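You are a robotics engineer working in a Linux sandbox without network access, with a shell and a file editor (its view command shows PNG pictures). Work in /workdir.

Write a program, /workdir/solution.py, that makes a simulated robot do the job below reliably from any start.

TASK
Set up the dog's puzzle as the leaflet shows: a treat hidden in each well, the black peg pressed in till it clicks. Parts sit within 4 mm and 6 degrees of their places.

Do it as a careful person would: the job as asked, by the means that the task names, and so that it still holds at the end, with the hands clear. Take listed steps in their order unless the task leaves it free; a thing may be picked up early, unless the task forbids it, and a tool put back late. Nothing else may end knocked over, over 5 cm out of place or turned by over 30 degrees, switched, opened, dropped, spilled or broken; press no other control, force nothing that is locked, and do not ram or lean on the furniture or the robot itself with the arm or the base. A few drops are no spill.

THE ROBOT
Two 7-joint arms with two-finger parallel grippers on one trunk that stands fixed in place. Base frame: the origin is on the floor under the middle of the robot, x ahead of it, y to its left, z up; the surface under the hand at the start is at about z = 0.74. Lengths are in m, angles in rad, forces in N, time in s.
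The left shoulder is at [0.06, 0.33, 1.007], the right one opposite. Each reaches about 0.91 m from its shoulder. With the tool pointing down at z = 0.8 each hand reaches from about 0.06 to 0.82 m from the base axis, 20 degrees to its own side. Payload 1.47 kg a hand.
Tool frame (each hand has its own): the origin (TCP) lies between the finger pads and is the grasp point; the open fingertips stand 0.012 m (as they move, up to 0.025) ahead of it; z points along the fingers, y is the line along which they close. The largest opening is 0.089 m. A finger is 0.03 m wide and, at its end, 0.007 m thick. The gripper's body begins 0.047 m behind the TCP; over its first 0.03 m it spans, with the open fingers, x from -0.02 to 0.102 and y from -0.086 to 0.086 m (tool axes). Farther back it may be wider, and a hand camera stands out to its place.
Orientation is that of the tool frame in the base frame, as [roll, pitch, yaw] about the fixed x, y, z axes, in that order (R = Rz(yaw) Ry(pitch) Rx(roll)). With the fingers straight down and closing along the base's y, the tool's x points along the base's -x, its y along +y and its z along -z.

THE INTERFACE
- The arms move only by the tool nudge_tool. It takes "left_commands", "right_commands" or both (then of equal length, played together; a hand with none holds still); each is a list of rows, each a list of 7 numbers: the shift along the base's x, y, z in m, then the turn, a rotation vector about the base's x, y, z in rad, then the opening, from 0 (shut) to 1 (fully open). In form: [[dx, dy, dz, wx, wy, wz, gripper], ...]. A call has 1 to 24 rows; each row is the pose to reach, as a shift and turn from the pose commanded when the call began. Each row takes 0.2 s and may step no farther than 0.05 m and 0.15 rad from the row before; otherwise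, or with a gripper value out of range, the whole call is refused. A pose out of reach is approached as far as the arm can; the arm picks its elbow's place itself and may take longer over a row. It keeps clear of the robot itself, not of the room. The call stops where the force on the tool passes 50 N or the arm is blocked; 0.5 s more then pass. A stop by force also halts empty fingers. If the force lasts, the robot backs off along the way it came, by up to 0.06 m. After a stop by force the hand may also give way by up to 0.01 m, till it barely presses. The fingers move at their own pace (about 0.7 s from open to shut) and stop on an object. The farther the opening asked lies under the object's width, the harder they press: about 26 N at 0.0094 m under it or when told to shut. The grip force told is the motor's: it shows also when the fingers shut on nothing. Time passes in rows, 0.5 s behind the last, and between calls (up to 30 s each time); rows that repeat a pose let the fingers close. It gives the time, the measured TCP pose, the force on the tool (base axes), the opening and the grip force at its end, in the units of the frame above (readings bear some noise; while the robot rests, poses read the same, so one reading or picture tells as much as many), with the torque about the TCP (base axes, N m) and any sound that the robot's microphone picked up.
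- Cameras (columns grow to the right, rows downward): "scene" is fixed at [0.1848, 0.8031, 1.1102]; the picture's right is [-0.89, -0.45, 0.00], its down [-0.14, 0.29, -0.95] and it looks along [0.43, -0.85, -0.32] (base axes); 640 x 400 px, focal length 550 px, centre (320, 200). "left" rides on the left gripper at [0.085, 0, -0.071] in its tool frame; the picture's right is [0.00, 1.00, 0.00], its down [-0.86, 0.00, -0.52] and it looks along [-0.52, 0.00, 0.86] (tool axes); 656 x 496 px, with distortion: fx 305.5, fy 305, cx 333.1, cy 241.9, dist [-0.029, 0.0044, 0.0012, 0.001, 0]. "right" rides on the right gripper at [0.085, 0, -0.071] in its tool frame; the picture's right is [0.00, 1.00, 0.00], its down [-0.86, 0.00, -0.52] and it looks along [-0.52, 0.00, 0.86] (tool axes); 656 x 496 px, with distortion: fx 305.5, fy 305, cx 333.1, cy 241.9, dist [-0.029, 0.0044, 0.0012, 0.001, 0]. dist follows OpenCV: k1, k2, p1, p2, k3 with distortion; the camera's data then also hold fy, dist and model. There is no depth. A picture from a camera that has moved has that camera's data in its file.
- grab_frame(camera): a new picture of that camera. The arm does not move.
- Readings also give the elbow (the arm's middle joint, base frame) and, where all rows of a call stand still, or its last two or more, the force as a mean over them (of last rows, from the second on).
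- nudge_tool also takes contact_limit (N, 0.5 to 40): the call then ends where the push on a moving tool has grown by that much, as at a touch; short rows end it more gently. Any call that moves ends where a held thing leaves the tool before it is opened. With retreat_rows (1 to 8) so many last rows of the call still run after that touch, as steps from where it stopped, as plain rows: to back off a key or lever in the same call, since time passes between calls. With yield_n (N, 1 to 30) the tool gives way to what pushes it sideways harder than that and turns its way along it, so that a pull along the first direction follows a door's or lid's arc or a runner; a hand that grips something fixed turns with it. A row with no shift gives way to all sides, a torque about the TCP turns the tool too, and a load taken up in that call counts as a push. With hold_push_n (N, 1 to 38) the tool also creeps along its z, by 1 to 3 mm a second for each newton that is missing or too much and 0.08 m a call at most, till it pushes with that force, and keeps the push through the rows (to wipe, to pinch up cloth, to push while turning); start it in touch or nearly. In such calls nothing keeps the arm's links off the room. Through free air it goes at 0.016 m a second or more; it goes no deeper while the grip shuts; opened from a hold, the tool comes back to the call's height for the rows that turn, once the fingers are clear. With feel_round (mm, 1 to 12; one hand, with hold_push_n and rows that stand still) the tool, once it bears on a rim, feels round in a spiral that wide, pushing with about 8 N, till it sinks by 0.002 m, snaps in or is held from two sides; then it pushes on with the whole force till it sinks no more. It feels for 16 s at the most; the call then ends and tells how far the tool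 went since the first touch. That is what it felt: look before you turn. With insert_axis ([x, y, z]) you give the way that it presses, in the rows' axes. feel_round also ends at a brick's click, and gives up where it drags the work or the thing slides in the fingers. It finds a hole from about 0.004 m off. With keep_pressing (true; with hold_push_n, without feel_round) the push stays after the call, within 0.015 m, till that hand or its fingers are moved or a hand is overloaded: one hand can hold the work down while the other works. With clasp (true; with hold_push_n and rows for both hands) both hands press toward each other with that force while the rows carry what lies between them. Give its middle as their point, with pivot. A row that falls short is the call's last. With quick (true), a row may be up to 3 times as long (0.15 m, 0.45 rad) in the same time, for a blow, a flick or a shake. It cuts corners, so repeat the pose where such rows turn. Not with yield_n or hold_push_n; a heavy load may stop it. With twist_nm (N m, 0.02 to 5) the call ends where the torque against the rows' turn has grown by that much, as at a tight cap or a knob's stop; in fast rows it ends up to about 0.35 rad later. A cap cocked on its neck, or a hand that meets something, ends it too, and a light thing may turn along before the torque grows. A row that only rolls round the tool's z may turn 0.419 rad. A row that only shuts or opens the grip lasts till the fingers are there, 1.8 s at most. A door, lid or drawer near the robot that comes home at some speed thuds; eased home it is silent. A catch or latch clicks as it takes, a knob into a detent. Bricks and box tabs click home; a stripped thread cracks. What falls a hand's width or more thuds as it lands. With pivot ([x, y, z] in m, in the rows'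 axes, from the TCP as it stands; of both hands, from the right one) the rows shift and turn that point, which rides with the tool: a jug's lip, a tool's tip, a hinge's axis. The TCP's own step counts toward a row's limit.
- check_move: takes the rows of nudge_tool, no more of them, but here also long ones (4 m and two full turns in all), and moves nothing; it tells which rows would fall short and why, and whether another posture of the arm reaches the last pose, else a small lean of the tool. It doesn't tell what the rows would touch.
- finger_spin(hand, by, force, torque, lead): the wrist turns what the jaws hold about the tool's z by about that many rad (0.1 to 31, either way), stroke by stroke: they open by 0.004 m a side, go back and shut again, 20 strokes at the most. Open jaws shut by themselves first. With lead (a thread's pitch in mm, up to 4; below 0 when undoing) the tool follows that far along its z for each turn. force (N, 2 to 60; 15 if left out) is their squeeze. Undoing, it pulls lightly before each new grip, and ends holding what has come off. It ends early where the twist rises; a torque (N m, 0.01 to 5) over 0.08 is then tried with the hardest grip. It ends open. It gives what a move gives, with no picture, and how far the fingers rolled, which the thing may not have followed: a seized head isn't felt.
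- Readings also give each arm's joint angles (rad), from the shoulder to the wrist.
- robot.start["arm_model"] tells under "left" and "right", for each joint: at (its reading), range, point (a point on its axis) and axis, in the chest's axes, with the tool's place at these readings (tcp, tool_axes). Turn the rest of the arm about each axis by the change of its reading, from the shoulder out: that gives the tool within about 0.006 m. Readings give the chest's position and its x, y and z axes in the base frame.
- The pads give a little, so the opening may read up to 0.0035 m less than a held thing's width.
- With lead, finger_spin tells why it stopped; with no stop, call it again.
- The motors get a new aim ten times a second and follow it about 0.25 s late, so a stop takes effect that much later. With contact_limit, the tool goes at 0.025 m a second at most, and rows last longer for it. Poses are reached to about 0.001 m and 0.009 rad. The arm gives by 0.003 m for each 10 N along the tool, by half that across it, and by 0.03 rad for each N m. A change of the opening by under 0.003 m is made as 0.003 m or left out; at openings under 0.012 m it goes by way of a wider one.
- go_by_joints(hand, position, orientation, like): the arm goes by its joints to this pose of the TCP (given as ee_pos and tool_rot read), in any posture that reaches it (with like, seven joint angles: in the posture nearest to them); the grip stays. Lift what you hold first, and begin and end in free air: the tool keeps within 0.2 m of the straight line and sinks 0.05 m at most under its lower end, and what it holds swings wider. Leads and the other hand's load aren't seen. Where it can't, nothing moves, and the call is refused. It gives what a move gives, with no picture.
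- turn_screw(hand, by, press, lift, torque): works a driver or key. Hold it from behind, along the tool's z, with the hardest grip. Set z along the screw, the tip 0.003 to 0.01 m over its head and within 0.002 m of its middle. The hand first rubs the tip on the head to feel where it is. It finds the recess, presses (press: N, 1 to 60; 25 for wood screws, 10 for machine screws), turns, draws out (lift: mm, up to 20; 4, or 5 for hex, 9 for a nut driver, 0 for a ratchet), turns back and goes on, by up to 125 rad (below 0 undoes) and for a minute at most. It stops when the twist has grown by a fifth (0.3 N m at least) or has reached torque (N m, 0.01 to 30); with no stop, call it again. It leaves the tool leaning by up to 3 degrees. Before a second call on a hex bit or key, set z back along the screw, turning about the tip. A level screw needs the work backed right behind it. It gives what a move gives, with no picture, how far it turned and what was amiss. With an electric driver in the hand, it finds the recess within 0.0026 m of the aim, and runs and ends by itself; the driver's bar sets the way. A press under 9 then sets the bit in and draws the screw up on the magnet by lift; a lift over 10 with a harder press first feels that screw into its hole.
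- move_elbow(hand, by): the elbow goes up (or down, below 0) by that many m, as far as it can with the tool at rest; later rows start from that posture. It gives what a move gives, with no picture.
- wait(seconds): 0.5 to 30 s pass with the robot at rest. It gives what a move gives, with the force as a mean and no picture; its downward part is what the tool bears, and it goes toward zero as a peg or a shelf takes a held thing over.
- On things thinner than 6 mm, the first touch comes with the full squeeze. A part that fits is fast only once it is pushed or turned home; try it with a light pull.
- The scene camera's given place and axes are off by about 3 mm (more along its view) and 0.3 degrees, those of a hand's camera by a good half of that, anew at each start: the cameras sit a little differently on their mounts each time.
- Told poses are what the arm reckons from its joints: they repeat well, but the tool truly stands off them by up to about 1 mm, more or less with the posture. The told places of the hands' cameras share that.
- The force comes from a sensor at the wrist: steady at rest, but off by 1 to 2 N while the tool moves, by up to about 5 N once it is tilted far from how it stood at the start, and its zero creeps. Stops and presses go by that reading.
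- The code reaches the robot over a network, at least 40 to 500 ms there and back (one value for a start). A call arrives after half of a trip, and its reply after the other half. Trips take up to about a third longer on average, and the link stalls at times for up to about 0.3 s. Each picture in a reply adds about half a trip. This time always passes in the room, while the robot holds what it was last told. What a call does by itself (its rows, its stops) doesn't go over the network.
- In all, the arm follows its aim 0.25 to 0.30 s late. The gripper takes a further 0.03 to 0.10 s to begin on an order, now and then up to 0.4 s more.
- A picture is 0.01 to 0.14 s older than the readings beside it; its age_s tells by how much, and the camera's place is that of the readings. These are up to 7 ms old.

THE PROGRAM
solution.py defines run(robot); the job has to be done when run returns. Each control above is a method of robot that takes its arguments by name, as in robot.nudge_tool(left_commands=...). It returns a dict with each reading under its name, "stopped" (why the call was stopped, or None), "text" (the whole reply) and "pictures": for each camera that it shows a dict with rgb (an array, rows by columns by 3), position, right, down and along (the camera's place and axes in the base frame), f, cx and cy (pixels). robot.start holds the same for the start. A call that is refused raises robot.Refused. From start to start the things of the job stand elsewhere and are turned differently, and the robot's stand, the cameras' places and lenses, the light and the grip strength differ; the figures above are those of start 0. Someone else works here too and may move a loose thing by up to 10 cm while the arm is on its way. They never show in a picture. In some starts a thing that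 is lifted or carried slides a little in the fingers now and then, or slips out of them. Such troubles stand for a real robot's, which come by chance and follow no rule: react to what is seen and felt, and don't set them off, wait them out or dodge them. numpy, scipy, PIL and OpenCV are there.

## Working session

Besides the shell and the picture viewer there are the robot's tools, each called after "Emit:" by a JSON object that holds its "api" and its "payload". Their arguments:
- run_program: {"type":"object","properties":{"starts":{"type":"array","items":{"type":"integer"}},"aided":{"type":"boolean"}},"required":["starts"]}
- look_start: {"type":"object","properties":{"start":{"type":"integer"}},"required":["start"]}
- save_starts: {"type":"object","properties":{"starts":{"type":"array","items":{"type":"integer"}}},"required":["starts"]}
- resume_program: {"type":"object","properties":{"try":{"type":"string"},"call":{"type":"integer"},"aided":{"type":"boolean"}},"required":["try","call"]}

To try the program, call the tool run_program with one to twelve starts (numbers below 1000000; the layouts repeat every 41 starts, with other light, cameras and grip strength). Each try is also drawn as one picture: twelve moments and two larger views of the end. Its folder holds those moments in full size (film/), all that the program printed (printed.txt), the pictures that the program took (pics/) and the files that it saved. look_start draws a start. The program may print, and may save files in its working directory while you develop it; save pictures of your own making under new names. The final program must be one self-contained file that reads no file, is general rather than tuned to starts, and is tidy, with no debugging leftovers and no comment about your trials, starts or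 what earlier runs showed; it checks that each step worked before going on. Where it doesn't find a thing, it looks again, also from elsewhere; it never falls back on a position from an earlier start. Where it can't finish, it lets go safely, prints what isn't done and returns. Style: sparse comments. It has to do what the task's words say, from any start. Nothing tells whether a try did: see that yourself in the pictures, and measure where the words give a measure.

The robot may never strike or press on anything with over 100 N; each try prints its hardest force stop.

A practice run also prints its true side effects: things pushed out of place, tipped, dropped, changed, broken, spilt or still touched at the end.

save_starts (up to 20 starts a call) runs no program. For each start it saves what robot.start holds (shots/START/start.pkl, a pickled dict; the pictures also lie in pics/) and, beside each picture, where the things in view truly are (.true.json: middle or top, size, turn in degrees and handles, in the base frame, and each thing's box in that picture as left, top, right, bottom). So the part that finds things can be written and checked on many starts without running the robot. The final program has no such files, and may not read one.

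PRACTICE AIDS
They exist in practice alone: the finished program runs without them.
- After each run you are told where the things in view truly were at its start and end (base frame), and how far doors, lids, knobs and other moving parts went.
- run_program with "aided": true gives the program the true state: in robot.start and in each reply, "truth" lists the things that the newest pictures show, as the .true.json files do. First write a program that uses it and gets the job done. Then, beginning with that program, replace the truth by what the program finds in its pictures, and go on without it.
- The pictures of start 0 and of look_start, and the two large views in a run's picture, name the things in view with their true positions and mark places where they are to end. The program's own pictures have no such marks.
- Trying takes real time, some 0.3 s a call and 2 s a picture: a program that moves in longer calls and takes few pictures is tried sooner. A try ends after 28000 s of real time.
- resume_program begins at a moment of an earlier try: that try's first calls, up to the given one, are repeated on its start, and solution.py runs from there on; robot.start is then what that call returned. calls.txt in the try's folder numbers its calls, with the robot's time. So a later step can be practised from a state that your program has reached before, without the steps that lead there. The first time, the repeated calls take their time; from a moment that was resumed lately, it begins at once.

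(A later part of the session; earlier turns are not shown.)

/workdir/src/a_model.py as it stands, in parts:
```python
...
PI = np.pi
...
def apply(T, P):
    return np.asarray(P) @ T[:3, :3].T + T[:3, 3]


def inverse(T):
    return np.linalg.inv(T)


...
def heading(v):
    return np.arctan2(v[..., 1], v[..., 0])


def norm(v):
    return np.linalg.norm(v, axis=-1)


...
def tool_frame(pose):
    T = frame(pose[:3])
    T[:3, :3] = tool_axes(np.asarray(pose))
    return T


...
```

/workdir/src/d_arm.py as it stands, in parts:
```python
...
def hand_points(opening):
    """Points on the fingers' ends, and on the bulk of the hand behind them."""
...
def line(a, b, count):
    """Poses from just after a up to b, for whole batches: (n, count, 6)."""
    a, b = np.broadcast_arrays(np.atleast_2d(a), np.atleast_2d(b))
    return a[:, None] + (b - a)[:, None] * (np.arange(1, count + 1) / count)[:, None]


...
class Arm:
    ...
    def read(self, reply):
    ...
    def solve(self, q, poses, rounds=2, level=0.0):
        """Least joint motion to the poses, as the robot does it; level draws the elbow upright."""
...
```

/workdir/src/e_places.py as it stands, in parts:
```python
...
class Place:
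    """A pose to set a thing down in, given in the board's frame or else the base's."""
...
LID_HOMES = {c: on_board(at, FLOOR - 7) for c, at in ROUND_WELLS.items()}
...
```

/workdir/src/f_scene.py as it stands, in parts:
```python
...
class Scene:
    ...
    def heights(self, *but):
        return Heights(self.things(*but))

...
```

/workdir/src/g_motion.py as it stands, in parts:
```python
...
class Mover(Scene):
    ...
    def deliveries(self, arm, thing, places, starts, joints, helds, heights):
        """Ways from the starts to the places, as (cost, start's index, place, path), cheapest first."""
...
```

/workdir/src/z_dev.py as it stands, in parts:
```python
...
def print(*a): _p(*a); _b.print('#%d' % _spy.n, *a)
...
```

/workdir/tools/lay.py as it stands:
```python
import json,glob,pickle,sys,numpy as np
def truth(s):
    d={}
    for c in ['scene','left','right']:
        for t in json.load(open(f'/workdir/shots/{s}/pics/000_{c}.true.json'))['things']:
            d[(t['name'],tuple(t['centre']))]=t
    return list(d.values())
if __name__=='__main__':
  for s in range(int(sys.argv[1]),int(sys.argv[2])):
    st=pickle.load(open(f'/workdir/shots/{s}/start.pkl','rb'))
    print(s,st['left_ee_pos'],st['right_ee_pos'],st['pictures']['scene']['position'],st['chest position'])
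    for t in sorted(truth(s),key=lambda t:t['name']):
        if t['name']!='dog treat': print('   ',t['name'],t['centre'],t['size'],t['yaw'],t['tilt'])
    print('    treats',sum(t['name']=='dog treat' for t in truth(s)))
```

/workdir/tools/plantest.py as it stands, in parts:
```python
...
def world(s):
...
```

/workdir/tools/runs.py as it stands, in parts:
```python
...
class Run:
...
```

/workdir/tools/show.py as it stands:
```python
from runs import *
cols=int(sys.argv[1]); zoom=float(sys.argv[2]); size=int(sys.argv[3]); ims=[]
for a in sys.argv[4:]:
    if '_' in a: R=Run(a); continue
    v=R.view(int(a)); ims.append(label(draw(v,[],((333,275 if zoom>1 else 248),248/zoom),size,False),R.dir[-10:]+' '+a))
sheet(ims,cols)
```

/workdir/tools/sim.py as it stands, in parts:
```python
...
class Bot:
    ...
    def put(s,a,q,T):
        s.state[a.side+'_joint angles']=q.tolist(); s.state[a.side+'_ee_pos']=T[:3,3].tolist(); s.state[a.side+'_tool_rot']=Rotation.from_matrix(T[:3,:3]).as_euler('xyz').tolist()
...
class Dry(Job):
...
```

```bash
cd /workdir && awk '/^#/{n=substr($1,2)+0} n>=283&&n<=362' runs/019_start59/log.txt | sed -e 's/  */ /g' | cut -c1-210
```

```text
#283 t593 l rise<release [589.3 -63.5 870.5] F [-0.6, -0.6, 0.1] op 27.9/0 
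#284 LOOK 63 left cover<insist
 track_board (0.89) {0.89} board [572.24 -18.39 763.19] yaw 21.5 lean 0.0 | err [0.24 0.61 0.19] yaw 21.0 tilt 0
 lid_shows True yellow lid [590.58 -64.91 784.69] yaw 21.5 lean 0.0 | err [0.58 0.09 0.69] yaw 81.0 tilt 0
 plan left red lid cost 4.67 [ 0.88 0.32 0.79 -0.52 0.84 0. ]
#285 t598 l take<bring [884.4 320.5 842.5] F [-0.1, -1.1, -1.5] op 43.9/0 
#286 LOOK 64 left take<bring
 sight True [0.98] red lid [892.42 313.14 758.65] yaw -6.0 lean 0.0 | err [-0.58 0.14 -0.35] yaw -158.0 tilt 0
#287 t600 l take<bring [878.4 321.1 811.9] F [0.0, -1.0, -1.7] op 43.9/0 
#288 t602 l take<bring {'contact_limit': 4} [878.2 321.4 789.4] F [-0.1, -1.1, -1.6] op 43.9/0 
#289 t604 l grip<take [878.2 321.4 789.8] F [0.0, -1.0, -1.3] op 19.7/28 
#290 t606 l bring<cover {'contact_limit': 8} [878.1 321. 819.5] F [-0.1, -1.1, -2.1] op 19.7/28 
#291 t612 l hover<set_down [504.6 -83.2 848.7] F [-1.1, 0.5, -1.8] op 18.7/28 
#292 LOOK 65 left hover<set_down
 sight_load (0.00) grip [-2.14 0. 24.03] axis [ 0.74 -0. -0.67] red lid [501.78 -99.5 817.6 ] yaw -75.5 lean 0.2 | err [-0.22 2.5 0.6 ] yaw 137.0 tilt 4
 track_board (0.54) {0.34} board [571.98 -17.46 762.8 ] yaw 21.5 lean 0.0 | err [-0.02 1.54 -0.2 ] yaw 21.0 tilt 0
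#293 t614 l set_down<bring [505. -82.9 826.5] F [-1.1, 0.4, -2.0] op 18.7/28 
#294 t616 l set_down<bring {'contact_limit': 4} [505.2 -82.4 821.6] F [-1.3, 0.6, -1.5] op 18.7/28 {'stopped': 'stopped in row 4 (left hand): the force on the tool changed by as much as was asked'} [ 0.27 0.57 
#295 t617 l grip<set_down [505.2 -82.5 821.7] F [-1.1, 0.6, -1.6] op 18.7/28 
#296 t621 l set_down<bring {'hold_push_n': 8, 'insert_axis': [0, 0, -1], 'feel_round': 4} [505.4 -80.9 815.9] F [-0.6, 0.6, -1.2] op 18.4/28 {'stopped': 'stopped in row 3 (left hand): it sank and bears again, o
#297 t622 l set_down<bring [505.4 -80.9 815.9] F [-1.2, 0.5, -1.6] op 18.4/28 
#298 t623 l grip<release [505.4 -80.9 815.9] F [-1.2, 0.4, -1.8] op 25.2/0 
#299 t626 l rise<release [505.2 -80.8 876.1] F [-1.3, 0.3, -2.0] op 25.2/0 
#300 LOOK 66 left cover<insist
 track_board (0.54) {0.40} board [572.25 -17.32 762.88] yaw 21.5 lean 0.0 | err [ 0.25 1.68 -0.12] yaw 21.0 tilt 0
 lid_shows True red lid [502.26 -98.72 784.38] yaw 21.5 lean 0.0 | err [0.26 1.28 0.38] yaw 136.0 tilt 0
#301 t628 l view_of<inspect [513.5 4.7 873.9] F [-0.9, 0.0, -1.0] op 88.7/0 
#302 LOOK 67 left view_of<inspect
 track_board (0.62) {0.63} board [572.45 -18.01 762.94] yaw 21.5 lean 0.0 | err [ 0.45 0.99 -0.06] yaw 21.0 tilt 0
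 sight True [0.83] green slider [453.58 -16.42 788.95] yaw 21.5 lean 0.0 | err [-0.42 -0.42 -0.05] yaw -159.0 tilt 0
 sight True [0.91] orange slider [501.24 2.33 788.95] yaw 21.5 lean 0.0 | err [ 0.24 0.33 -0.05] yaw 22.0 tilt 0
 lid_shows True red lid [502.34 -99.33 784.42] yaw 21.5 lean 0.0 | err [0.34 0.67 0.42] yaw 136.0 tilt 0
#303 t631 l view_of<inspect [612.2 48. 873.1] F [-0.8, -0.7, -1.0] op 88.7/0 
#304 LOOK 68 left view_of<inspect
 track_board (0.38) {0.22} board [572.45 -18.01 762.94] yaw 21.5 lean 0.0 | err [ 0.45 0.99 -0.06] yaw 21.0 tilt 0
Trying again: the board is not where it was
#305 t635 l park<view_of [359.4 459.8 999.9] F [-0.8, -0.8, 0.0] op 88.7/0 
#306 t639 r view_of<find_board [532.9 -41.5 994.6] F [-0.8, -0.9, -1.0] op 88.7/0 [ 0.01 0. 0.54 2.1 -0. 0.64 0. ]
#307 t641 r swing_to<view_of {'hand': 'right'} [532.8 -41.4 994.6] F [-0.8, -0.8, -0.8] op 88.7/0 [ 0.01 0. 0.54 2.1 -0. 0.63 0.01]
#308 LOOK 69 right view_of<find_board
#309 t645 r park<view_of [ 359.5 -460.2 1000.3] F [-1.0, -0.5, -0.7] op 88.7/0 
#310 t647 l view_of<find_board [ 417.2 251.7 1001.6] F [-0.7, -0.4, -1.0] op 88.7/0 
#311 LOOK 70 left view_of<find_board
#312 t650 l view_of<find_board [ 735.1 226.5 1001.1] F [-0.6, -0.8, -0.8] op 88.7/0 
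#313 LOOK 71 left view_of<find_board
#314 t655 l park<view_of [ 360.1 460.5 1000.3] F [-0.8, -0.5, 0.1] op 88.7/0 
#315 t658 r view_of<find_board [ 734.7 -301.5 1001.8] F [-0.8, -0.5, -0.4] op 88.7/0 
#316 LOOK 72 right view_of<find_board
#317 t662 r view_of<find_board [ 404.3 -347.1 1000.4] F [-0.9, -0.5, -0.9] op 88.7/0 
#318 LOOK 73 right view_of<find_board
#319 t665 r view_of<find_board [ 511.1 -73. 1002. ] F [-0.5, -1.0, -0.8] op 88.7/0 [-0. -0.13 0.5 2.21 0.11 0.65 -0.08]
#320 t667 r swing_to<view_of {'hand': 'right'} [ 511.5 -73.3 1001.6] F [-1.0, -0.7, -0.6] op 88.7/0 [ 0.48 -0.12 0.03 2.21 0.01 0.65 -0.01]
#321 LOOK 74 right view_of<find_board
 track_board (0.51) {0.44} board [572.52 -19.07 763.2 ] yaw 21.2 lean 0.0 | err [ 0.52 -0.07 0.2 ] yaw 21.0 tilt 0
#322 t671 r view_of<inspect [506.5 -91.5 873.9] F [-0.7, -0.9, -0.7] op 88.7/0 
#323 LOOK 75 right view_of<inspect
 track_board (0.63) {0.60} board [572.44 -19.83 763.15] yaw 21.3 lean 0.0 | err [ 0.44 -0.83 0.15] yaw 21.0 tilt 0
 sight True [0.78] green slider [453.64 -17.79 789.14] yaw 21.3 lean 0.0 | err [-0.36 -1.79 0.14] yaw -159.0 tilt 0
 sight True [0.93] orange slider [501.21 0.73 789.15] yaw 21.3 lean 0.0 | err [ 0.21 -1.27 0.15] yaw 22.0 tilt 0
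 lid_shows True red lid [ 502.04 -100.89 784.64] yaw 21.3 lean 0.0 | err [ 0.04 -0.89 0.64] yaw 136.0 tilt 0
#324 t674 r view_of<inspect [612.3 -35.1 874. ] F [-1.1, -0.8, -0.7] op 88.7/0 
#325 LOOK 76 right view_of<inspect
 track_board (0.30) {0.14} board [572.44 -19.83 763.15] yaw 21.3 lean 0.0 | err [ 0.44 -0.83 0.15] yaw 21.0 tilt 0
Trying again: the board is not where it was
#326 t676 r view_of<find_board [532.9 -44.1 994.9] F [-0.8, -0.9, -0.7] op 88.7/0 
#327 LOOK 77 right view_of<find_board
#328 t680 r park<view_of [ 359.5 -459.7 999.6] F [-0.9, -0.9, -0.8] op 88.7/0 [ 0.45 -0.69 -0.68 2.4 -0.43 1.33 -0.5 ]
#329 t682 r swing_to<park {'hand': 'right'} [ 359.5 -459.2 999.6] F [-0.8, -0.8, -0.6] op 88.7/0 [-0.41 -0.51 0.01 2.43 0. 1.23 -0.91]
#330 t685 l view_of<find_board [ 406.7 232.1 1001.3] F [-0.6, -0.7, -0.8] op 88.7/0 
#331 LOOK 78 left view_of<find_board
#332 t688 l view_of<find_board [ 734.7 227.5 1001.2] F [-0.4, -0.8, -0.8] op 88.7/0 
#333 LOOK 79 left view_of<find_board
#334 t692 l park<view_of [ 359.4 460.2 1000.1] F [-0.9, -0.2, -0.1] op 88.7/0 
#335 t696 r view_of<find_board [ 734.2 -302. 1001.1] F [-0.9, -0.2, -1.0] op 88.7/0 
#336 LOOK 80 right view_of<find_board
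#337 t699 r view_of<find_board [ 411.1 -326.7 1001. ] F [-0.9, -1.0, -0.7] op 88.7/0 
#338 LOOK 81 right view_of<find_board
#339 t702 r view_of<find_board [ 510.2 -72.8 1001.2] F [-0.5, -0.6, -0.7] op 88.7/0 
#340 LOOK 82 right view_of<find_board
 track_board (0.52) {0.43} board [572.29 -19.12 763.19] yaw 21.2 lean 0.0 | err [ 0.29 -0.12 0.19] yaw 21.0 tilt 0
#341 t706 r view_of<inspect [507. -92.7 874.3] F [-1.1, -0.8, -0.8] op 88.7/0 
#342 LOOK 83 right view_of<inspect
 track_board (0.64) {0.61} board [572.38 -19.61 763.31] yaw 21.3 lean 0.0 | err [ 0.38 -0.61 0.31] yaw 21.0 tilt 0
 sight True [0.76] green slider [453.58 -17.56 789.3 ] yaw 21.3 lean 0.0 | err [-0.42 -1.56 0.3 ] yaw -159.0 tilt 0
 sight True [0.94] orange slider [501.15 0.96 789.31] yaw 21.3 lean 0.0 | err [ 0.15 -1.04 0.31] yaw 22.0 tilt 0
 lid_shows True red lid [ 501.98 -100.66 784.79] yaw 21.3 lean 0.0 | err [-0.02 -0.66 0.79] yaw 136.0 tilt 0
#343 t711 r park<view_of [ 359.6 -460.1 1000.1] F [-0.9, -0.7, -0.8] op 88.7/0 
#344 t715 l view_of<inspect [612.6 45.6 874.1] F [-0.6, -0.7, -0.9] op 88.7/0 
#345 LOOK 84 left view_of<inspect
 track_board (0.40) {0.25} board [572.38 -19.61 763.31] yaw 21.3 lean 0.0 | err [ 0.38 -0.61 0.31] yaw 21.0 tilt 0
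Trying again: the board is not where it was
#346 t720 l park<view_of [ 360.1 460.6 1000. ] F [-0.9, -0.6, -0.3] op 88.7/0 
#347 t724 r view_of<find_board [571.9 -65.7 994.1] F [-0.9, -0.8, -0.8] op 88.7/0 
#348 LOOK 85 right view_of<find_board
 track_board (0.57) {0.47} board [572.52 -19.46 763.08] yaw 21.2 lean 0.0 | err [ 0.52 -0.46 0.08] yaw 21.0 tilt 0
#349 t727 r view_of<inspect [507. -93.1 873.9] F [-0.8, -0.8, -0.8] op 88.7/0 
#350 LOOK 86 right view_of<inspect
 track_board (0.64) {0.62} board [572.41 -19.76 763. ] yaw 21.3 lean 0.0 | err [ 0.41 -0.76 0. ] yaw 21.0 tilt 0
 sight True [0.74] green slider [453.6 -17.74 788.99] yaw 21.3 lean 0.0 | err [-0.4 -1.74 -0.01] yaw -159.0 tilt 0
 sight True [0.94] orange slider [501.18 0.78 789. ] yaw 21.3 lean 0.0 | err [ 0.18 -1.22 0. ] yaw 22.0 tilt 0
 lid_shows True red lid [ 502.03 -100.83 784.48] yaw 21.3 lean 0.0 | err [ 0.03 -0.83 0.48] yaw 136.0 tilt 0
#351 t731 r park<view_of [ 359.4 -460.7 1000.6] F [-0.6, -0.9, -0.5] op 88.7/0 
#352 t735 l view_of<inspect [612.3 45.7 873.2] F [-0.6, -0.3, -1.3] op 88.7/0 
#353 LOOK 87 left view_of<inspect
 track_board (0.42) {0.25} board [572.72 -18.29 763.16] yaw 21.4 lean 0.0 | err [0.72 0.71 0.16] yaw 21.0 tilt 0
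 sight True [0.90] purple slider [546.12 19.61 789.14] yaw 21.4 lean 0.0 | err [-2.88 -1.39 0.14] yaw 21.0 tilt 0
 lid_shows False blue lid [679.42 -30.09 784.7 ] yaw 21.4 lean 0.0 | err [0.42 0.91 0.7 ] yaw 59.0 tilt 0
 lid_shows False yellow lid [591. -64.83 784.67] yaw 21.4 lean 0.0 | err [1. 0.17 0.67] yaw 81.0 tilt 0
#354 t739 l park<view_of [359.6 460.1 999.6] F [-0.9, -0.6, -0.3] op 88.7/0 
#355 t743 r view_of<locate [651.9 -67.8 901.3] F [-0.4, -0.8, -0.7] op 88.7/0 
#356 LOOK 88 right view_of<locate
 lid_shows False None
#357 t746 r view_of<locate [ 653.2 -67.3 1022.1] F [-0.9, -0.6, -0.6] op 88.7/0 
#358 LOOK 89 right view_of<locate
 lid_shows False None
#359 t750 r park<view_of [ 359.8 -459.9 999.7] F [-0.4, -0.4, -0.5] op 88.7/0 
#360 t752 l view_of<locate [ 417.6 251.8 1002. ] F [-0.6, -0.3, -1.2] op 88.7/0 
#361 LOOK 90 left view_of<locate
 lid_shows False None
#362 t755 l view_of<locate [ 735.1 226.7 1001.1] F [-0.3, -0.7, -0.8] op 88.7/0 
```

View /workdir/runs/019_start59/film.png

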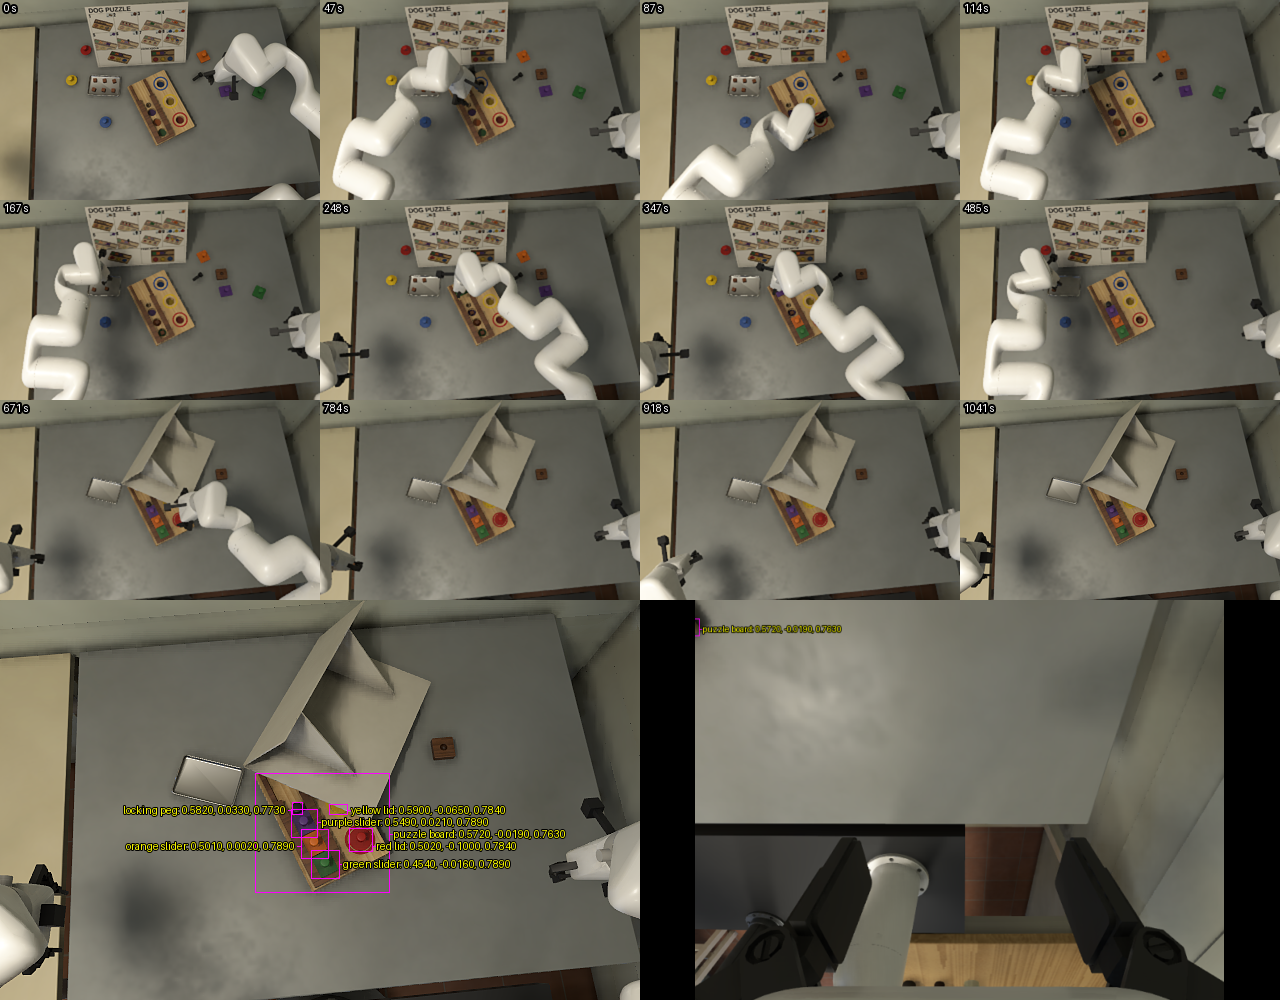

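```bash
cd /workdir && grep -n "leaflet" runs/019_start59/log.txt runs/017_start18/log.txt runs/015_start18/log.txt| cut -c1-200; python tools/show.py 3 1 520 019_start59 63 64 65 66 67 68
```

```text
runs/019_start59/log.txt:37:      0.00 leaflet [871.26  46.99 870.5 ] yaw -1.6 lean 0.0 | err [-16.74   1.99  -2.5 ] yaw -92.0 tilt 0
runs/017_start18/log.txt:40:      0.00 leaflet [867.47  46.46 870.5 ] yaw -2.3 lean 0.0 | err [-20.53   1.46  -2.5 ] yaw -92.0 tilt 0
runs/015_start18/log.txt:40:      0.00 leaflet [866.76  46.71 870.5 ] yaw -2.0 lean 0.0 | err [-21.24   1.71  -2.5 ] yaw -92.0 tilt 0
```

View /workdir/view/a.png

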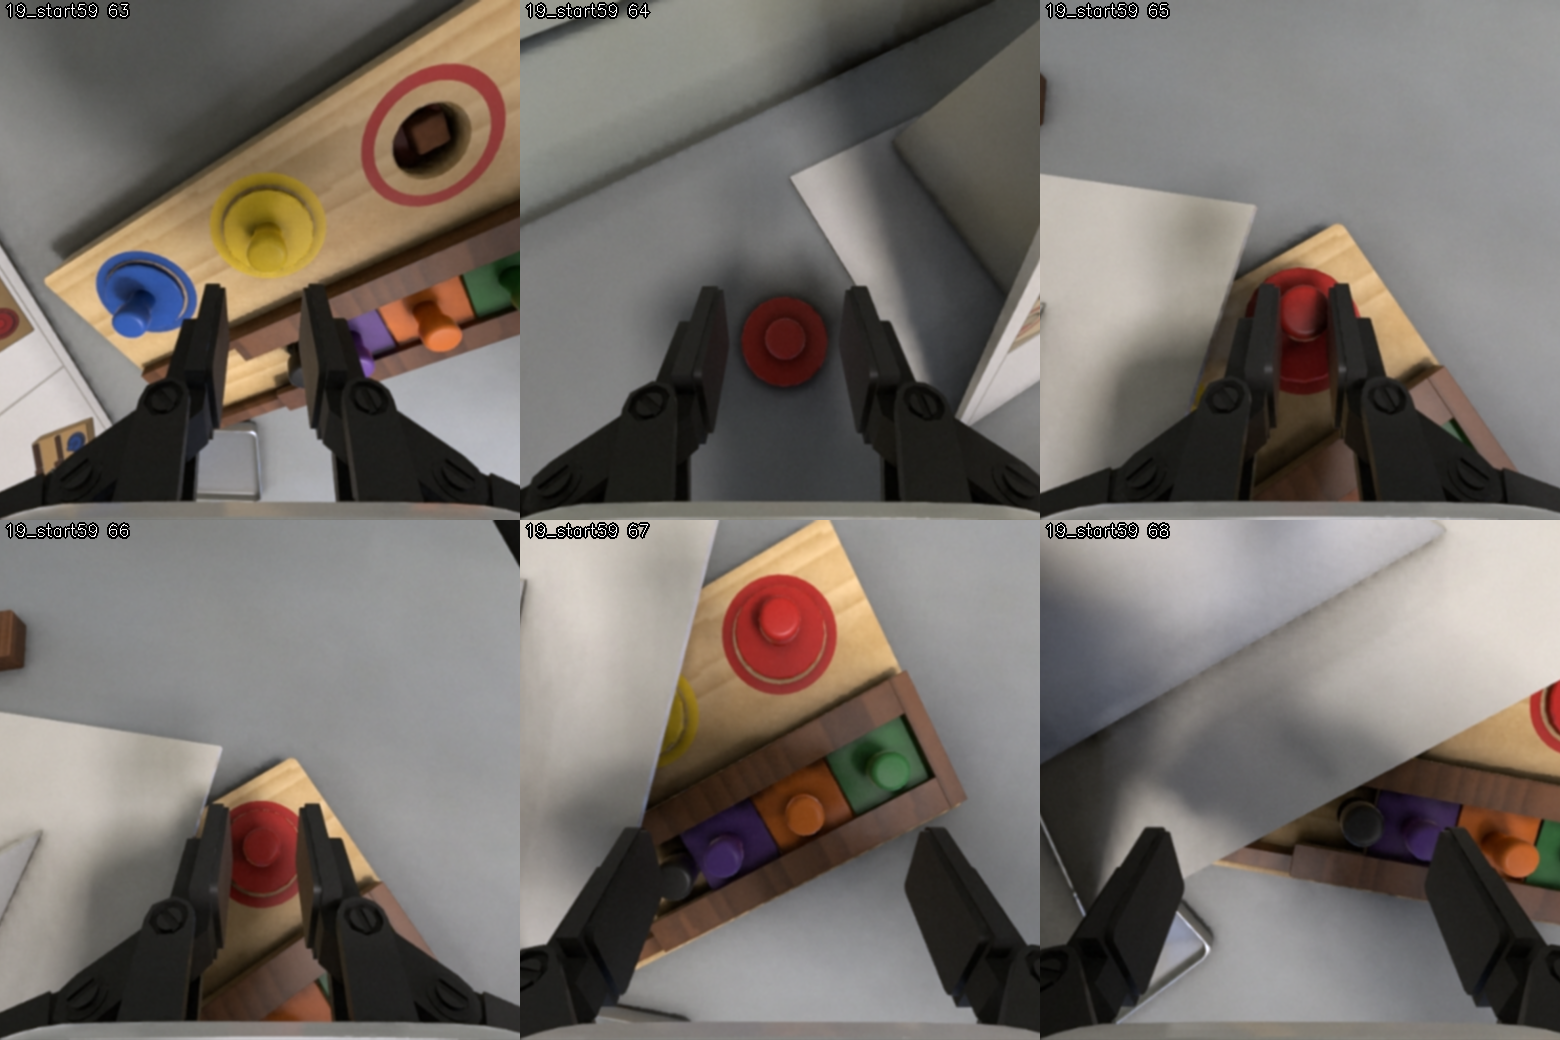

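```bash
cd /workdir && ls runs/019_start59 runs/019_start59/film; sed -n '288,294p' runs/019_start59/calls.txt | cut -c1-900; cat tools/sim.py | head -80
```

```text
runs/019_start59:
calls.txt
film
film.png
log.txt
looks.pkl
pics
printed.txt
solution.py

runs/019_start59/film:
00_0s.png
01_47s.png
02_87s.png
03_114s.png
04_167s.png
05_248s.png
06_347s.png
07_485s.png
08_671s.png
09_784s.png
10_918s.png
11_1041s.png
288 602.5 s nudge_tool
289 604.1 s nudge_tool
290 606.5 s nudge_tool
291 611.8 s nudge_tool
292 612.1 s grab_frame
293 614.0 s nudge_tool
294 615.6 s nudge_tool
"""Kinematic dry run of the whole job with perfect perception."""
import os; os.environ['OMP_NUM_THREADS']=os.environ['OPENBLAS_NUM_THREADS']='1'
import vis
from vis import *
from plantest import world, truth, warp
import pickle,time,io,contextlib
cv2.setNumThreads(1)
class Stub:
    def __init__(s,arm): s.T=arm.tool@NOM; s.tool=arm.tool; s.told=s.T
    def remount(s,m): pass
    def without(s,*a): return s
class Bot:
    Refused=RuntimeError
    def __init__(s,st): s.start=st; s.state={k:v for k,v in st.items() if k.startswith(('left','right'))}; s.n=0; s.bad=[]; s.t=0
    def put(s,a,q,T):
        s.state[a.side+'_joint angles']=q.tolist(); s.state[a.side+'_ee_pos']=T[:3,3].tolist(); s.state[a.side+'_tool_rot']=Rotation.from_matrix(T[:3,:3]).as_euler('xyz').tolist()
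    def nudge_tool(s,**k):
        side='left' if 'left_commands' in k else 'right'; a=getattr(s.job,side); q=a.q[None]; s.n+=1; stopped=None
        for r in k[side+'_commands']:
            T=frame(a.aim[:3,3]+r[:3]); T[:3,:3]=frame(w=r[3:6])[:3,:3]@a.aim[:3,:3]; s.t+=.2
            pose=np.r_[T[:3,3],heading(T[:3,1])+PI/2,np.arctan2(T[2,0],-T[2,2]),-np.arcsin(T[2,1])]
            q=a.solve(q,pose[None],3)
            if (q[0]<a.range[:,0]).any() or (q[0]>a.range[:,1]).any() or norm(a.kinematics(q)[0][0]-T[:3,3])>.004:
                s.bad.append((s.n,side,q[0].round(2))); q=np.clip(q,*a.range.T)
        s.put(a,q[0],T); w=r[6]*a.widest; s.t+=1
        was=s.state[side+'_opening']
        near=[t for t in s.job.things() if t.kind in GRIPS and norm(grip_point(t)-T[:3,3])<.03]
        if a.load: w=max(w,was)
        elif near and was>.025: w=max(w,GRIPS[near[0].kind][1]*MM)
        s.state[side+'_opening']=w
        return dict(s.state,stopped=stopped,heard='snap')
    def go_by_joints(s,hand,position,orientation,like):
        a=getattr(s.job,hand); T=frame(position); T[:3,:3]=Rotation.from_euler('xyz',orientation).as_matrix()
        pose=np.r_[T[:3,3],heading(T[:3,1])+PI/2,np.arctan2(T[2,0],-T[2,2]),-np.arcsin(T[2,1])]
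        s.put(a,a.solve(np.array(like)[None],pose[None],8)[0],T); s.t+=2; return dict(s.state,stopped=None)
def scatter(J,rng):
    J.board.T=frame((rng.uniform(.44,.63),rng.uniform(-.18,.03),.74),UP*rng.uniform(-PI,PI))
    J.leaflet.T=frame((rng.uniform(.83,.88),rng.uniform(-.1,0),.74))
    J.block.T=frame((.707,-.323,.74)); taken=[(J.block.T[:2,3],.036)]
    def free(p,r):
        b=abs(apply(inverse(J.board.T),np.r_[p,.74])[:2])-(.15,.095)
        return norm(np.maximum(b,0))>r+.02 and all(norm(p-c)>r+s+.015 for c,s in taken) and not (p[0]>J.leaflet.T[0,3]-r-.03 and abs(p[1]-J.leaflet.T[1,3])<.21+r+.02)
    def draw(lo,hi,r):
        while True:
            p=rng.uniform(lo,hi)
            if free(p,r): taken.append((p,r)); return p
    D=frame((*draw((.62,.15),(.74,.31),.08),.744),UP*rng.uniform(-2,-1.3))
    for t,(x,y) in zip(J.treats,[(x,y) for x in (-.045,0,.045) for y in (-.023,.023)]): t.T=D@frame((x,y,0),UP*rng.uniform(-.4,.4))
    for t in J.lids.values(): t.T=frame((*draw((.40,.05),(.93,.5),.028),.74))
    for t in J.sliders.values(): t.T=frame((*draw((.38,-.5),(.87,-.08),.038),.74),UP*rng.uniform(-PI,PI))
    J.peg.T=frame((*draw((.42,-.5),(.81,0),.03),.74))@resting(J.peg,leaning(rng.uniform(-PI,PI),PEG_LEAN))
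class Dry(Job):
    def look(s,arm): return Stub(arm)
    def track_board(s,v): return True
    seek_board=track_board
    def note(s,v,but=None): pass
    def sight(s,t,v,spread=None):
        s.record(t,t.T)
        if t not in s.asked and t not in s.riding and s.rng.random()<s.chance: s.asked.add(t); t.missing=True; return False
        return True
    def sight_load(s,a,v): pass
    def holds_treat(s,v,c): return any(norm(t.centre[:2]-s.point(WELLS[c],0)[:2])<.01 for t in s.treats)
    def lid_shows(s,v,l): return norm((s.true if l.T is None else l.T)[:2,3]-s.point(ROUND_WELLS[l.colour],0)[:2])<.01
    def count_treats(s):
        for t in s.treats: t.missing=False
    def locate(s,t):
        s.true=t.T; Seeker.locate(s,t)
    def measure(s,t,p,views): s.record(t,s.true if t.T is None else t.T); return True
    def peg_in_hole(s):
        p=s.point(PEG_HOLE,PEG_LOOSE+PEG_LENGTH); s.view_of(s.handiest(p),p,.15); return norm(s.peg.centre[:2]-p[:2])<.01
    def plan(s,t,places,arms=None):
        r=Mover.plan(s,t,places,arms)
        if not arms: s.notes.append(t.kind[0]+('%s%.1f'%(r[1].side[0].upper(),r[0]) if r[1] else 'XX'))
        return r
def dry(seed,chance=0.3):
    s=seed%20; W=world(s); bot=Bot(W.robot.start); J=Dry(bot); bot.job=J; J.rng=np.random.default_rng(seed); J.asked=set(); J.chance=chance; J.notes=[]
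    for a,b in zip([J.board,J.leaflet,J.block,*J.parts],[W.board,W.leaflet,W.block,*W.parts]): a.T=b.T; a.score=1
    J.treats=W.treats
    if seed>=20 or any(t.T is None for t in J.parts) or len(J.treats)!=6:
        J.treats=[new_treat() for _ in range(6)]; scatter(J,J.rng)
```

```bash
cd /workdir/tools && sed -n '80,120p' sim.py; cat plantest.py | head -40; cat > t27.py <<'EOF'
from sim import *
from runs import *
R=Run('019_start59'); W=world(18); bot=Bot(W.robot.start); J=Dry(bot); bot.job=J
d=dict(R[64]['things'])
for t in [J.board,J.leaflet,J.block,*J.parts]: t.T=d[t.name]
lid=J.lids['red']; arm=J.left
pose=np.array([.8781,.321,.8195,-.52,.84,0]); 
T=R[64]['tool']; pose[3]=heading(T[:3,1])+PI/2; pose[4]=np.arctan2(T[2,0],-T[2,2]); print(pose)
q=arm.solve(np.array([[0,.9,0,1,0,1,0.5]]),pose[None],40,.3)[0]; bot.put(arm,q,tool_frame(pose)); arm.read(bot.state); print(q)
J.right.parked_q=J.right.solve(J.right.q[None],np.array([[.36,-.46,1,0,0,0]]),30,.3)[0]
held=R[65]['held']; H=J.heights(lid)
ways=J.deliveries(arm,lid,[Place(LID_HOMES['red'],J.board)],arm.pose[None],arm.q[None],[held],H)
print([(round(w[0],2),w[3][-1][3].round(2)) for w in ways[:5]])
path=ways[0][3]; L=J.leaflet.T; print(L)
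tips,bulk=hand_points(.021)
P=np.vstack([arm.pose,path]); 
for p in np.vstack([line(a,b,2)[0] for a,b in zip(P[:12],P[1:13])]):
    M=inverse(L)@tool_frame(p); out=[]
    for name,pts in (('lid',apply(held,lid.points)),('tips',tips),('bulk',bulk)):
        Q=apply(M,pts)*1000; front=(Q[:,0]*.87-Q[:,2]*.5); dist=np.hypot(np.maximum(Q[:,1]-210,0),np.maximum(-front,0)); i=dist.argmin(); out.append('%s %.0f %s'%(name,dist[i],(pts[i]*1000).round()))
    print(p*(1000,1000,1000,1,1,1),out)
EOF
python t27.py
```

```text
        J.treats=[new_treat() for _ in range(6)]; scatter(J,J.rng)
    J.views=[Stub(a) for a in J.arms]
    vis.calibrate=lambda b,v:(np.zeros(6),1); vis.spot_leaflet=lambda v:None; vis.glimpses=lambda t,*a:[(J.true,1)]
    return J
def play(seed):
    import importlib; keep=vis.glimpses,vis.spot_leaflet
    t0=time.process_time(); J=dry(seed); out=io.StringIO(); bot=J.robot
    follow=Arm.follow
    def soft(a,path,step=.03,**o):
        if o.get('contact_limit')==3: path=[raised(a.pose,-.028)]
        return follow(a,path,step,**o)
    Arm.follow=soft; vis.Job_=vis.Job; vis.Job=lambda r:J
    try:
        with contextlib.redirect_stdout(out): vis.run(bot)
    finally: Arm.follow=follow; vis.Job=vis.Job_; vis.glimpses,vis.spot_leaflet=keep
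    lines=[l for l in out.getvalue().splitlines() if 'not where it was' not in l and 'is set up' not in l]
    return '%d %s n%d cpu%.0f %s %s'%(seed,' '.join(J.notes),bot.n,time.process_time()-t0,bot.bad[:2] or '',lines[:3]+lines[-1:] if len(lines)>4 else lines or '')
Dry.__mro__
if __name__=='__main__':
    from multiprocessing import Pool
    seeds=eval(sys.argv[1])
    for o in Pool(2).imap(play,seeds): print(o,flush=True)
from vis import *
from lay import truth
import pickle,time
class Fake:
    Refused=RuntimeError
    def __init__(s,st): s.start=st
def world(s):
    J=Job(Fake(pickle.load(open(f'/workdir/shots/{s}/start.pkl','rb'))))
    V=[a.look(J.robot.start) for a in J.arms]
    J.leaflet.T=spot_leaflet(V)
    by={t.name:t for t in [*J.sliders.values(),*J.lids.values(),J.block]}; by['puzzle board']=J.board
    for t in sorted(truth(s),key=lambda t:t['name']=='locking peg'):
        T=frame([*t['centre'][:2],t['foot_top_z'][0]],UP*np.radians(t['yaw']))
        if t['name'] in by: by[t['name']].T=T
        if t['name']=='dog treat': J.treats.append(Thing('treat','treat','brown')); J.treats[-1].T=T
        if t['name']=='locking peg':
            f=[x for v in V for x in spot(J.peg,v.without(J.board.solid())) if norm(apply(x[1],J.peg.middle)-t['centre'])<.03]
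            J.peg.T=f[0][1] if f else frame([*t['centre'][:2],.74])@resting_poses(J.peg)[1]
    J.dish=[t.centre for t in J.treats]
    for a in J.arms: warp(a,np.array([.36,.46*np.sign(a.shoulder[1]),1,0,0,0])); a.parked_q=a.q
    return J
def warp(a,pose):
    q=a.q[None]
    for p in line(a.pose,pose,30)[0]: q=a.solve(q,p[None],3,.3)
    a.q=q[0]; a.pose=pose
def targets(J):
    B=J.board
    for t,w in zip(sorted(J.treats,key=lambda t:t.T[1,3]),[*CHANNEL_WELLS.values(),*ROUND_WELLS.values()]): yield t,Place(on_board(w,FLOOR-5),B,PI/2),None
    for c,t in J.sliders.items(): yield t,Place(on_board(BAY,FLOOR),B,PI),on_board(CHANNEL_WELLS[c],FLOOR)
    yield J.peg,Place(on_board(PEG_HOLE,FLOOR-12),B),on_board(PEG_HOLE,1)
    for c,t in J.lids.items(): yield t,Place(on_board(ROUND_WELLS[c],FLOOR-7),B),on_board(ROUND_WELLS[c],FLOOR-7)
if __name__=='__main__':
  for s in range(int(sys.argv[1]),int(sys.argv[2])):
    J=world(s); out=[]; t0=time.time()
    for t,pl,end in targets(J):
        c,arm,path,g=J.plan(t,[pl])
        out.append(t.kind[0]+('%s%.1f/%.1f'%(arm.side[0].upper(),c,g[4]) if g is not None else 'XX'))
        if c>6:
            st=J.stages(t,pl); r=J.plan(t,st) if st else [np.inf]
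            out.append('(%d %.1f %.1f)'%(len(st),min([x.cost for x in st]+[99]),r[0]))
[ 0.88  0.32  0.82 -0.53  0.84  0.  ]
[-0.06  1.1   0.05  1.05  1.    0.45 -1.39]
[(np.float64(2.25), np.float64(-1.75)), (np.float64(2.26), np.float64(-2.09)), (np.float64(2.34), np.float64(-2.44)), (np.float64(3.06), np.float64(-1.4)), (np.float64(3.62), np.float64(0.35))]
[[ 1.    0.03  0.    0.8 ]
 [-0.03  1.    0.    0.05]
 [ 0.    0.    1.    0.74]
 [ 0.    0.    0.    1.  ]]
[878.1  321.   832.3   -0.53   0.84  -0.  ] ['lid 30 [-14.  24.  49.]', 'tips 33 [10. 24. 18.]', 'bulk 41 [ 15.  28. -18.]']
[878.1  321.   845.09  -0.53   0.84  -0.  ] ['lid 30 [-14.  24.  49.]', 'tips 33 [10. 24. 18.]', 'bulk 43 [ 15.  28. -18.]']
[878.1  321.   857.89  -0.53   0.84  -0.  ] ['lid 30 [-14.  24.  49.]', 'tips 33 [10. 24. 18.]', 'bulk 46 [ 15.  28. -18.]']
[878.1  321.   870.68  -0.53   0.84  -0.  ] ['lid 30 [-14.  24.  49.]', 'tips 33 [10. 24. 18.]', 'bulk 49 [ 15.  28. -18.]']
[867.74 309.76 870.68  -0.56   0.84   0.  ] ['lid 18 [-12.  22.  52.]', 'tips 22 [10. 24. 18.]', 'bulk 47 [ 15.  28. -18.]']
[857.37 298.52 870.68  -0.59   0.84   0.  ] ['lid 6 [-12.  22.  52.]', 'tips 11 [15. 18. 25.]', 'bulk 49 [ 15.  28. -18.]']
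[847.01 287.29 870.68  -0.63   0.84   0.  ] ['lid 0 [-14.  24.  49.]', 'tips 10 [15. 10. 25.]', 'bulk 56 [ 15.  28. -18.]']
[836.65 276.05 870.68  -0.66   0.84   0.  ] ['lid 0 [-20.  14.  53.]', 'tips 12 [ 15. -10.  25.]', 'bulk 56 [ 15. -28. -18.]']
[826.29 264.81 870.68  -0.69   0.84   0.  ] ['lid 0 [-17.  -7.  57.]', 'tips 13 [ 15. -18.  25.]', 'bulk 53 [ 15. -28. -18.]']
[815.92 253.57 870.68  -0.73   0.84   0.  ] ['lid 0 [ -6. -11.  59.]', 'tips 22 [ 15. -18.  25.]', 'bulk 55 [ 15. -28. -18.]']
[805.56 242.33 870.68  -0.76   0.84   0.  ] ['lid 7 [ -9. -18.  55.]', 'tips 31 [ 15. -18.  25.]', 'bulk 60 [ 15. -28. -18.]']
[795.2  231.1  870.68  -0.8    0.84   0.  ] ['lid 16 [ -9. -18.  55.]', 'tips 40 [ 15. -18.  25.]', 'bulk 67 [ 15. -28. -18.]']
[784.84 219.86 870.68  -0.83   0.84   0.  ] ['lid 25 [ -9. -18.  55.]', 'tips 49 [ 15. -18.  25.]', 'bulk 73 [  7. -52. -33.]']
[774.47 208.62 870.68  -0.86   0.84   0.  ] ['lid 34 [ -9. -18.  55.]', 'tips 58 [ 15. -18.  25.]', 'bulk 80 [  7. -52. -33.]']
[764.11 197.38 870.68  -0.9    0.84   0.  ] ['lid 43 [-11. -21.  53.]', 'tips 67 [ 15. -18.  25.]', 'bulk 87 [  7. -52. -33.]']
[753.75 186.15 870.68  -0.93   0.84   0.  ] ['lid 52 [-11. -21.  53.]', 'tips 75 [-15. -18.  25.]', 'bulk 94 [ -7. -52. -33.]']
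[743.39 174.91 870.68  -0.97   0.84   0.  ] ['lid 62 [-11. -21.  53.]', 'tips 84 [-15. -18.  25.]', 'bulk 101 [ -7. -52. -33.]']
[733.02 163.67 870.68  -1.     0.84   0.  ] ['lid 71 [-11. -21.  53.]', 'tips 93 [-15. -18.  25.]', 'bulk 108 [ -7. -52. -33.]']
[722.66 152.43 870.68  -1.03   0.84   0.  ] ['lid 80 [-11. -21.  53.]', 'tips 101 [-10. -24.  18.]', 'bulk 115 [ -7. -52. -33.]']
[712.3  141.19 870.68  -1.07   0.84   0.  ] ['lid 89 [-14. -23.  50.]', 'tips 110 [-10. -24.  18.]', 'bulk 123 [ -7. -52. -33.]']
[701.94 129.96 870.68  -1.1    0.84   0.  ] ['lid 98 [-14. -23.  50.]', 'tips 118 [-10. -24.  18.]', 'bulk 130 [ -7. -52. -33.]']
[691.57 118.72 870.68  -1.14   0.84   0.  ] ['lid 107 [-14. -23.  50.]', 'tips 127 [-10. -24.  18.]', 'bulk 137 [ -7. -52. -33.]']
[681.21 107.48 870.68  -1.17   0.84   0.  ] ['lid 116 [-14. -23.  50.]', 'tips 135 [-10. -24.  18.]', 'bulk 144 [ -7. -52. -33.]']
[670.85  96.24 870.68  -1.2    0.84   0.  ] ['lid 126 [-14. -23.  50.]', 'tips 144 [-10. -24.  18.]', 'bulk 152 [ -7. -52. -33.]']
```

```bash
cd /workdir/tools && cat > bystanders.py <<'EOF'
from runs import *
for d in sorted(glob.glob('/workdir/runs/'+sys.argv[1])):
    if not os.path.exists(d+'/looks.pkl'): continue
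    R=Run(os.path.basename(d)); seen={}
    for k,l in enumerate(R.L,1):
        for t in l['truth'] or []: seen.setdefault(t['name'],[]).append((k,*t['centre'],t['yaw'],t['tilt']))
    out=[]
    for n,s in seen.items():
        if any(w in n for w in ('slider','lid','dog treat','locking')) and 'cup' not in n: continue
        s=np.array(s); dd=norm(s[:,1:4]-s[0,1:4])*1000
        if dd.max()>1.5 or 'leaf' in n: out.append('%s %.0fmm%s last %d/%d'%(n,dd.max(),' at look %d'%s[np.argmax(dd>1.5),0] if dd.max()>1.5 else '',s[-1,0],len(R.L)))
    print(os.path.basename(d),'; '.join(out))
EOF
python bystanders.py '01[3-9]_*'
```

```text
013_start1 treat dish 4mm at look 17 last 82/82; leaflet 0mm last 75/82
013_start10 leaflet 0mm last 42/42
013_start4 leaflet 0mm last 34/34
013_start5 
013_start6 leaflet 0mm last 55/55
013_start7 leaflet 0mm last 91/91
013_start8 leaflet 0mm last 83/83
013_start9 leaflet 0mm last 71/71
014_start1 treat dish 5mm at look 17 last 58/58; leaflet 0mm last 54/58
014_start10 leaflet 0mm last 59/59
014_start11 leaflet 0mm last 58/60
014_start4 leaflet 0mm last 54/60
014_start5 leaflet 0mm last 53/57
014_start6 leaflet 0mm last 61/62
014_start8 leaflet 0mm last 59/59
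014_start9 leaflet 0mm last 80/80
015_start12 leaflet 0mm last 77/84
015_start13 leaflet 0mm last 69/71
015_start14 leaflet 0mm last 93/95
015_start15 puzzle board 3mm at look 45 last 86/86; leaflet 0mm last 86/86
015_start16 leaflet 0mm last 109/111
015_start17 treat dish 4mm at look 20 last 51/83; leaflet 0mm last 83/83
015_start18 leaflet 0mm last 82/84
015_start19 leaflet 0mm last 71/71
017_start12 leaflet 0mm last 52/59
017_start18 leaflet 0mm last 65/65
017_start19 leaflet 0mm last 57/57
017_start4 puzzle board 3mm at look 23 last 61/61; leaflet 0mm last 57/61
017_start45 leaflet 0mm last 60/60
017_start7 leaflet 0mm last 63/63
018_start41 leaflet 0mm last 58/58
018_start42 leaflet 0mm last 58/62
018_start44 leaflet 0mm last 59/61
018_start46 leaflet 0mm last 58/62
018_start47 leaflet 0mm last 65/65
018_start49 leaflet 0mm last 59/60
018_start50 leaflet 0mm last 69/69
018_start52 leaflet 0mm last 54/56
019_start53 treat dish 6mm at look 56 last 79/80; leaflet 0mm last 73/80
019_start54 leaflet 0mm last 78/78
019_start55 leaflet 0mm last 62/62
019_start56 leaflet 0mm last 59/59
019_start57 leaflet 0mm last 68/70
019_start58 leaflet 0mm last 56/57
019_start59 leaflet 211mm at look 65 last 143/145; treat dish 23mm at look 67 last 144/145
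019_start60 leaflet 0mm last 76/76
```

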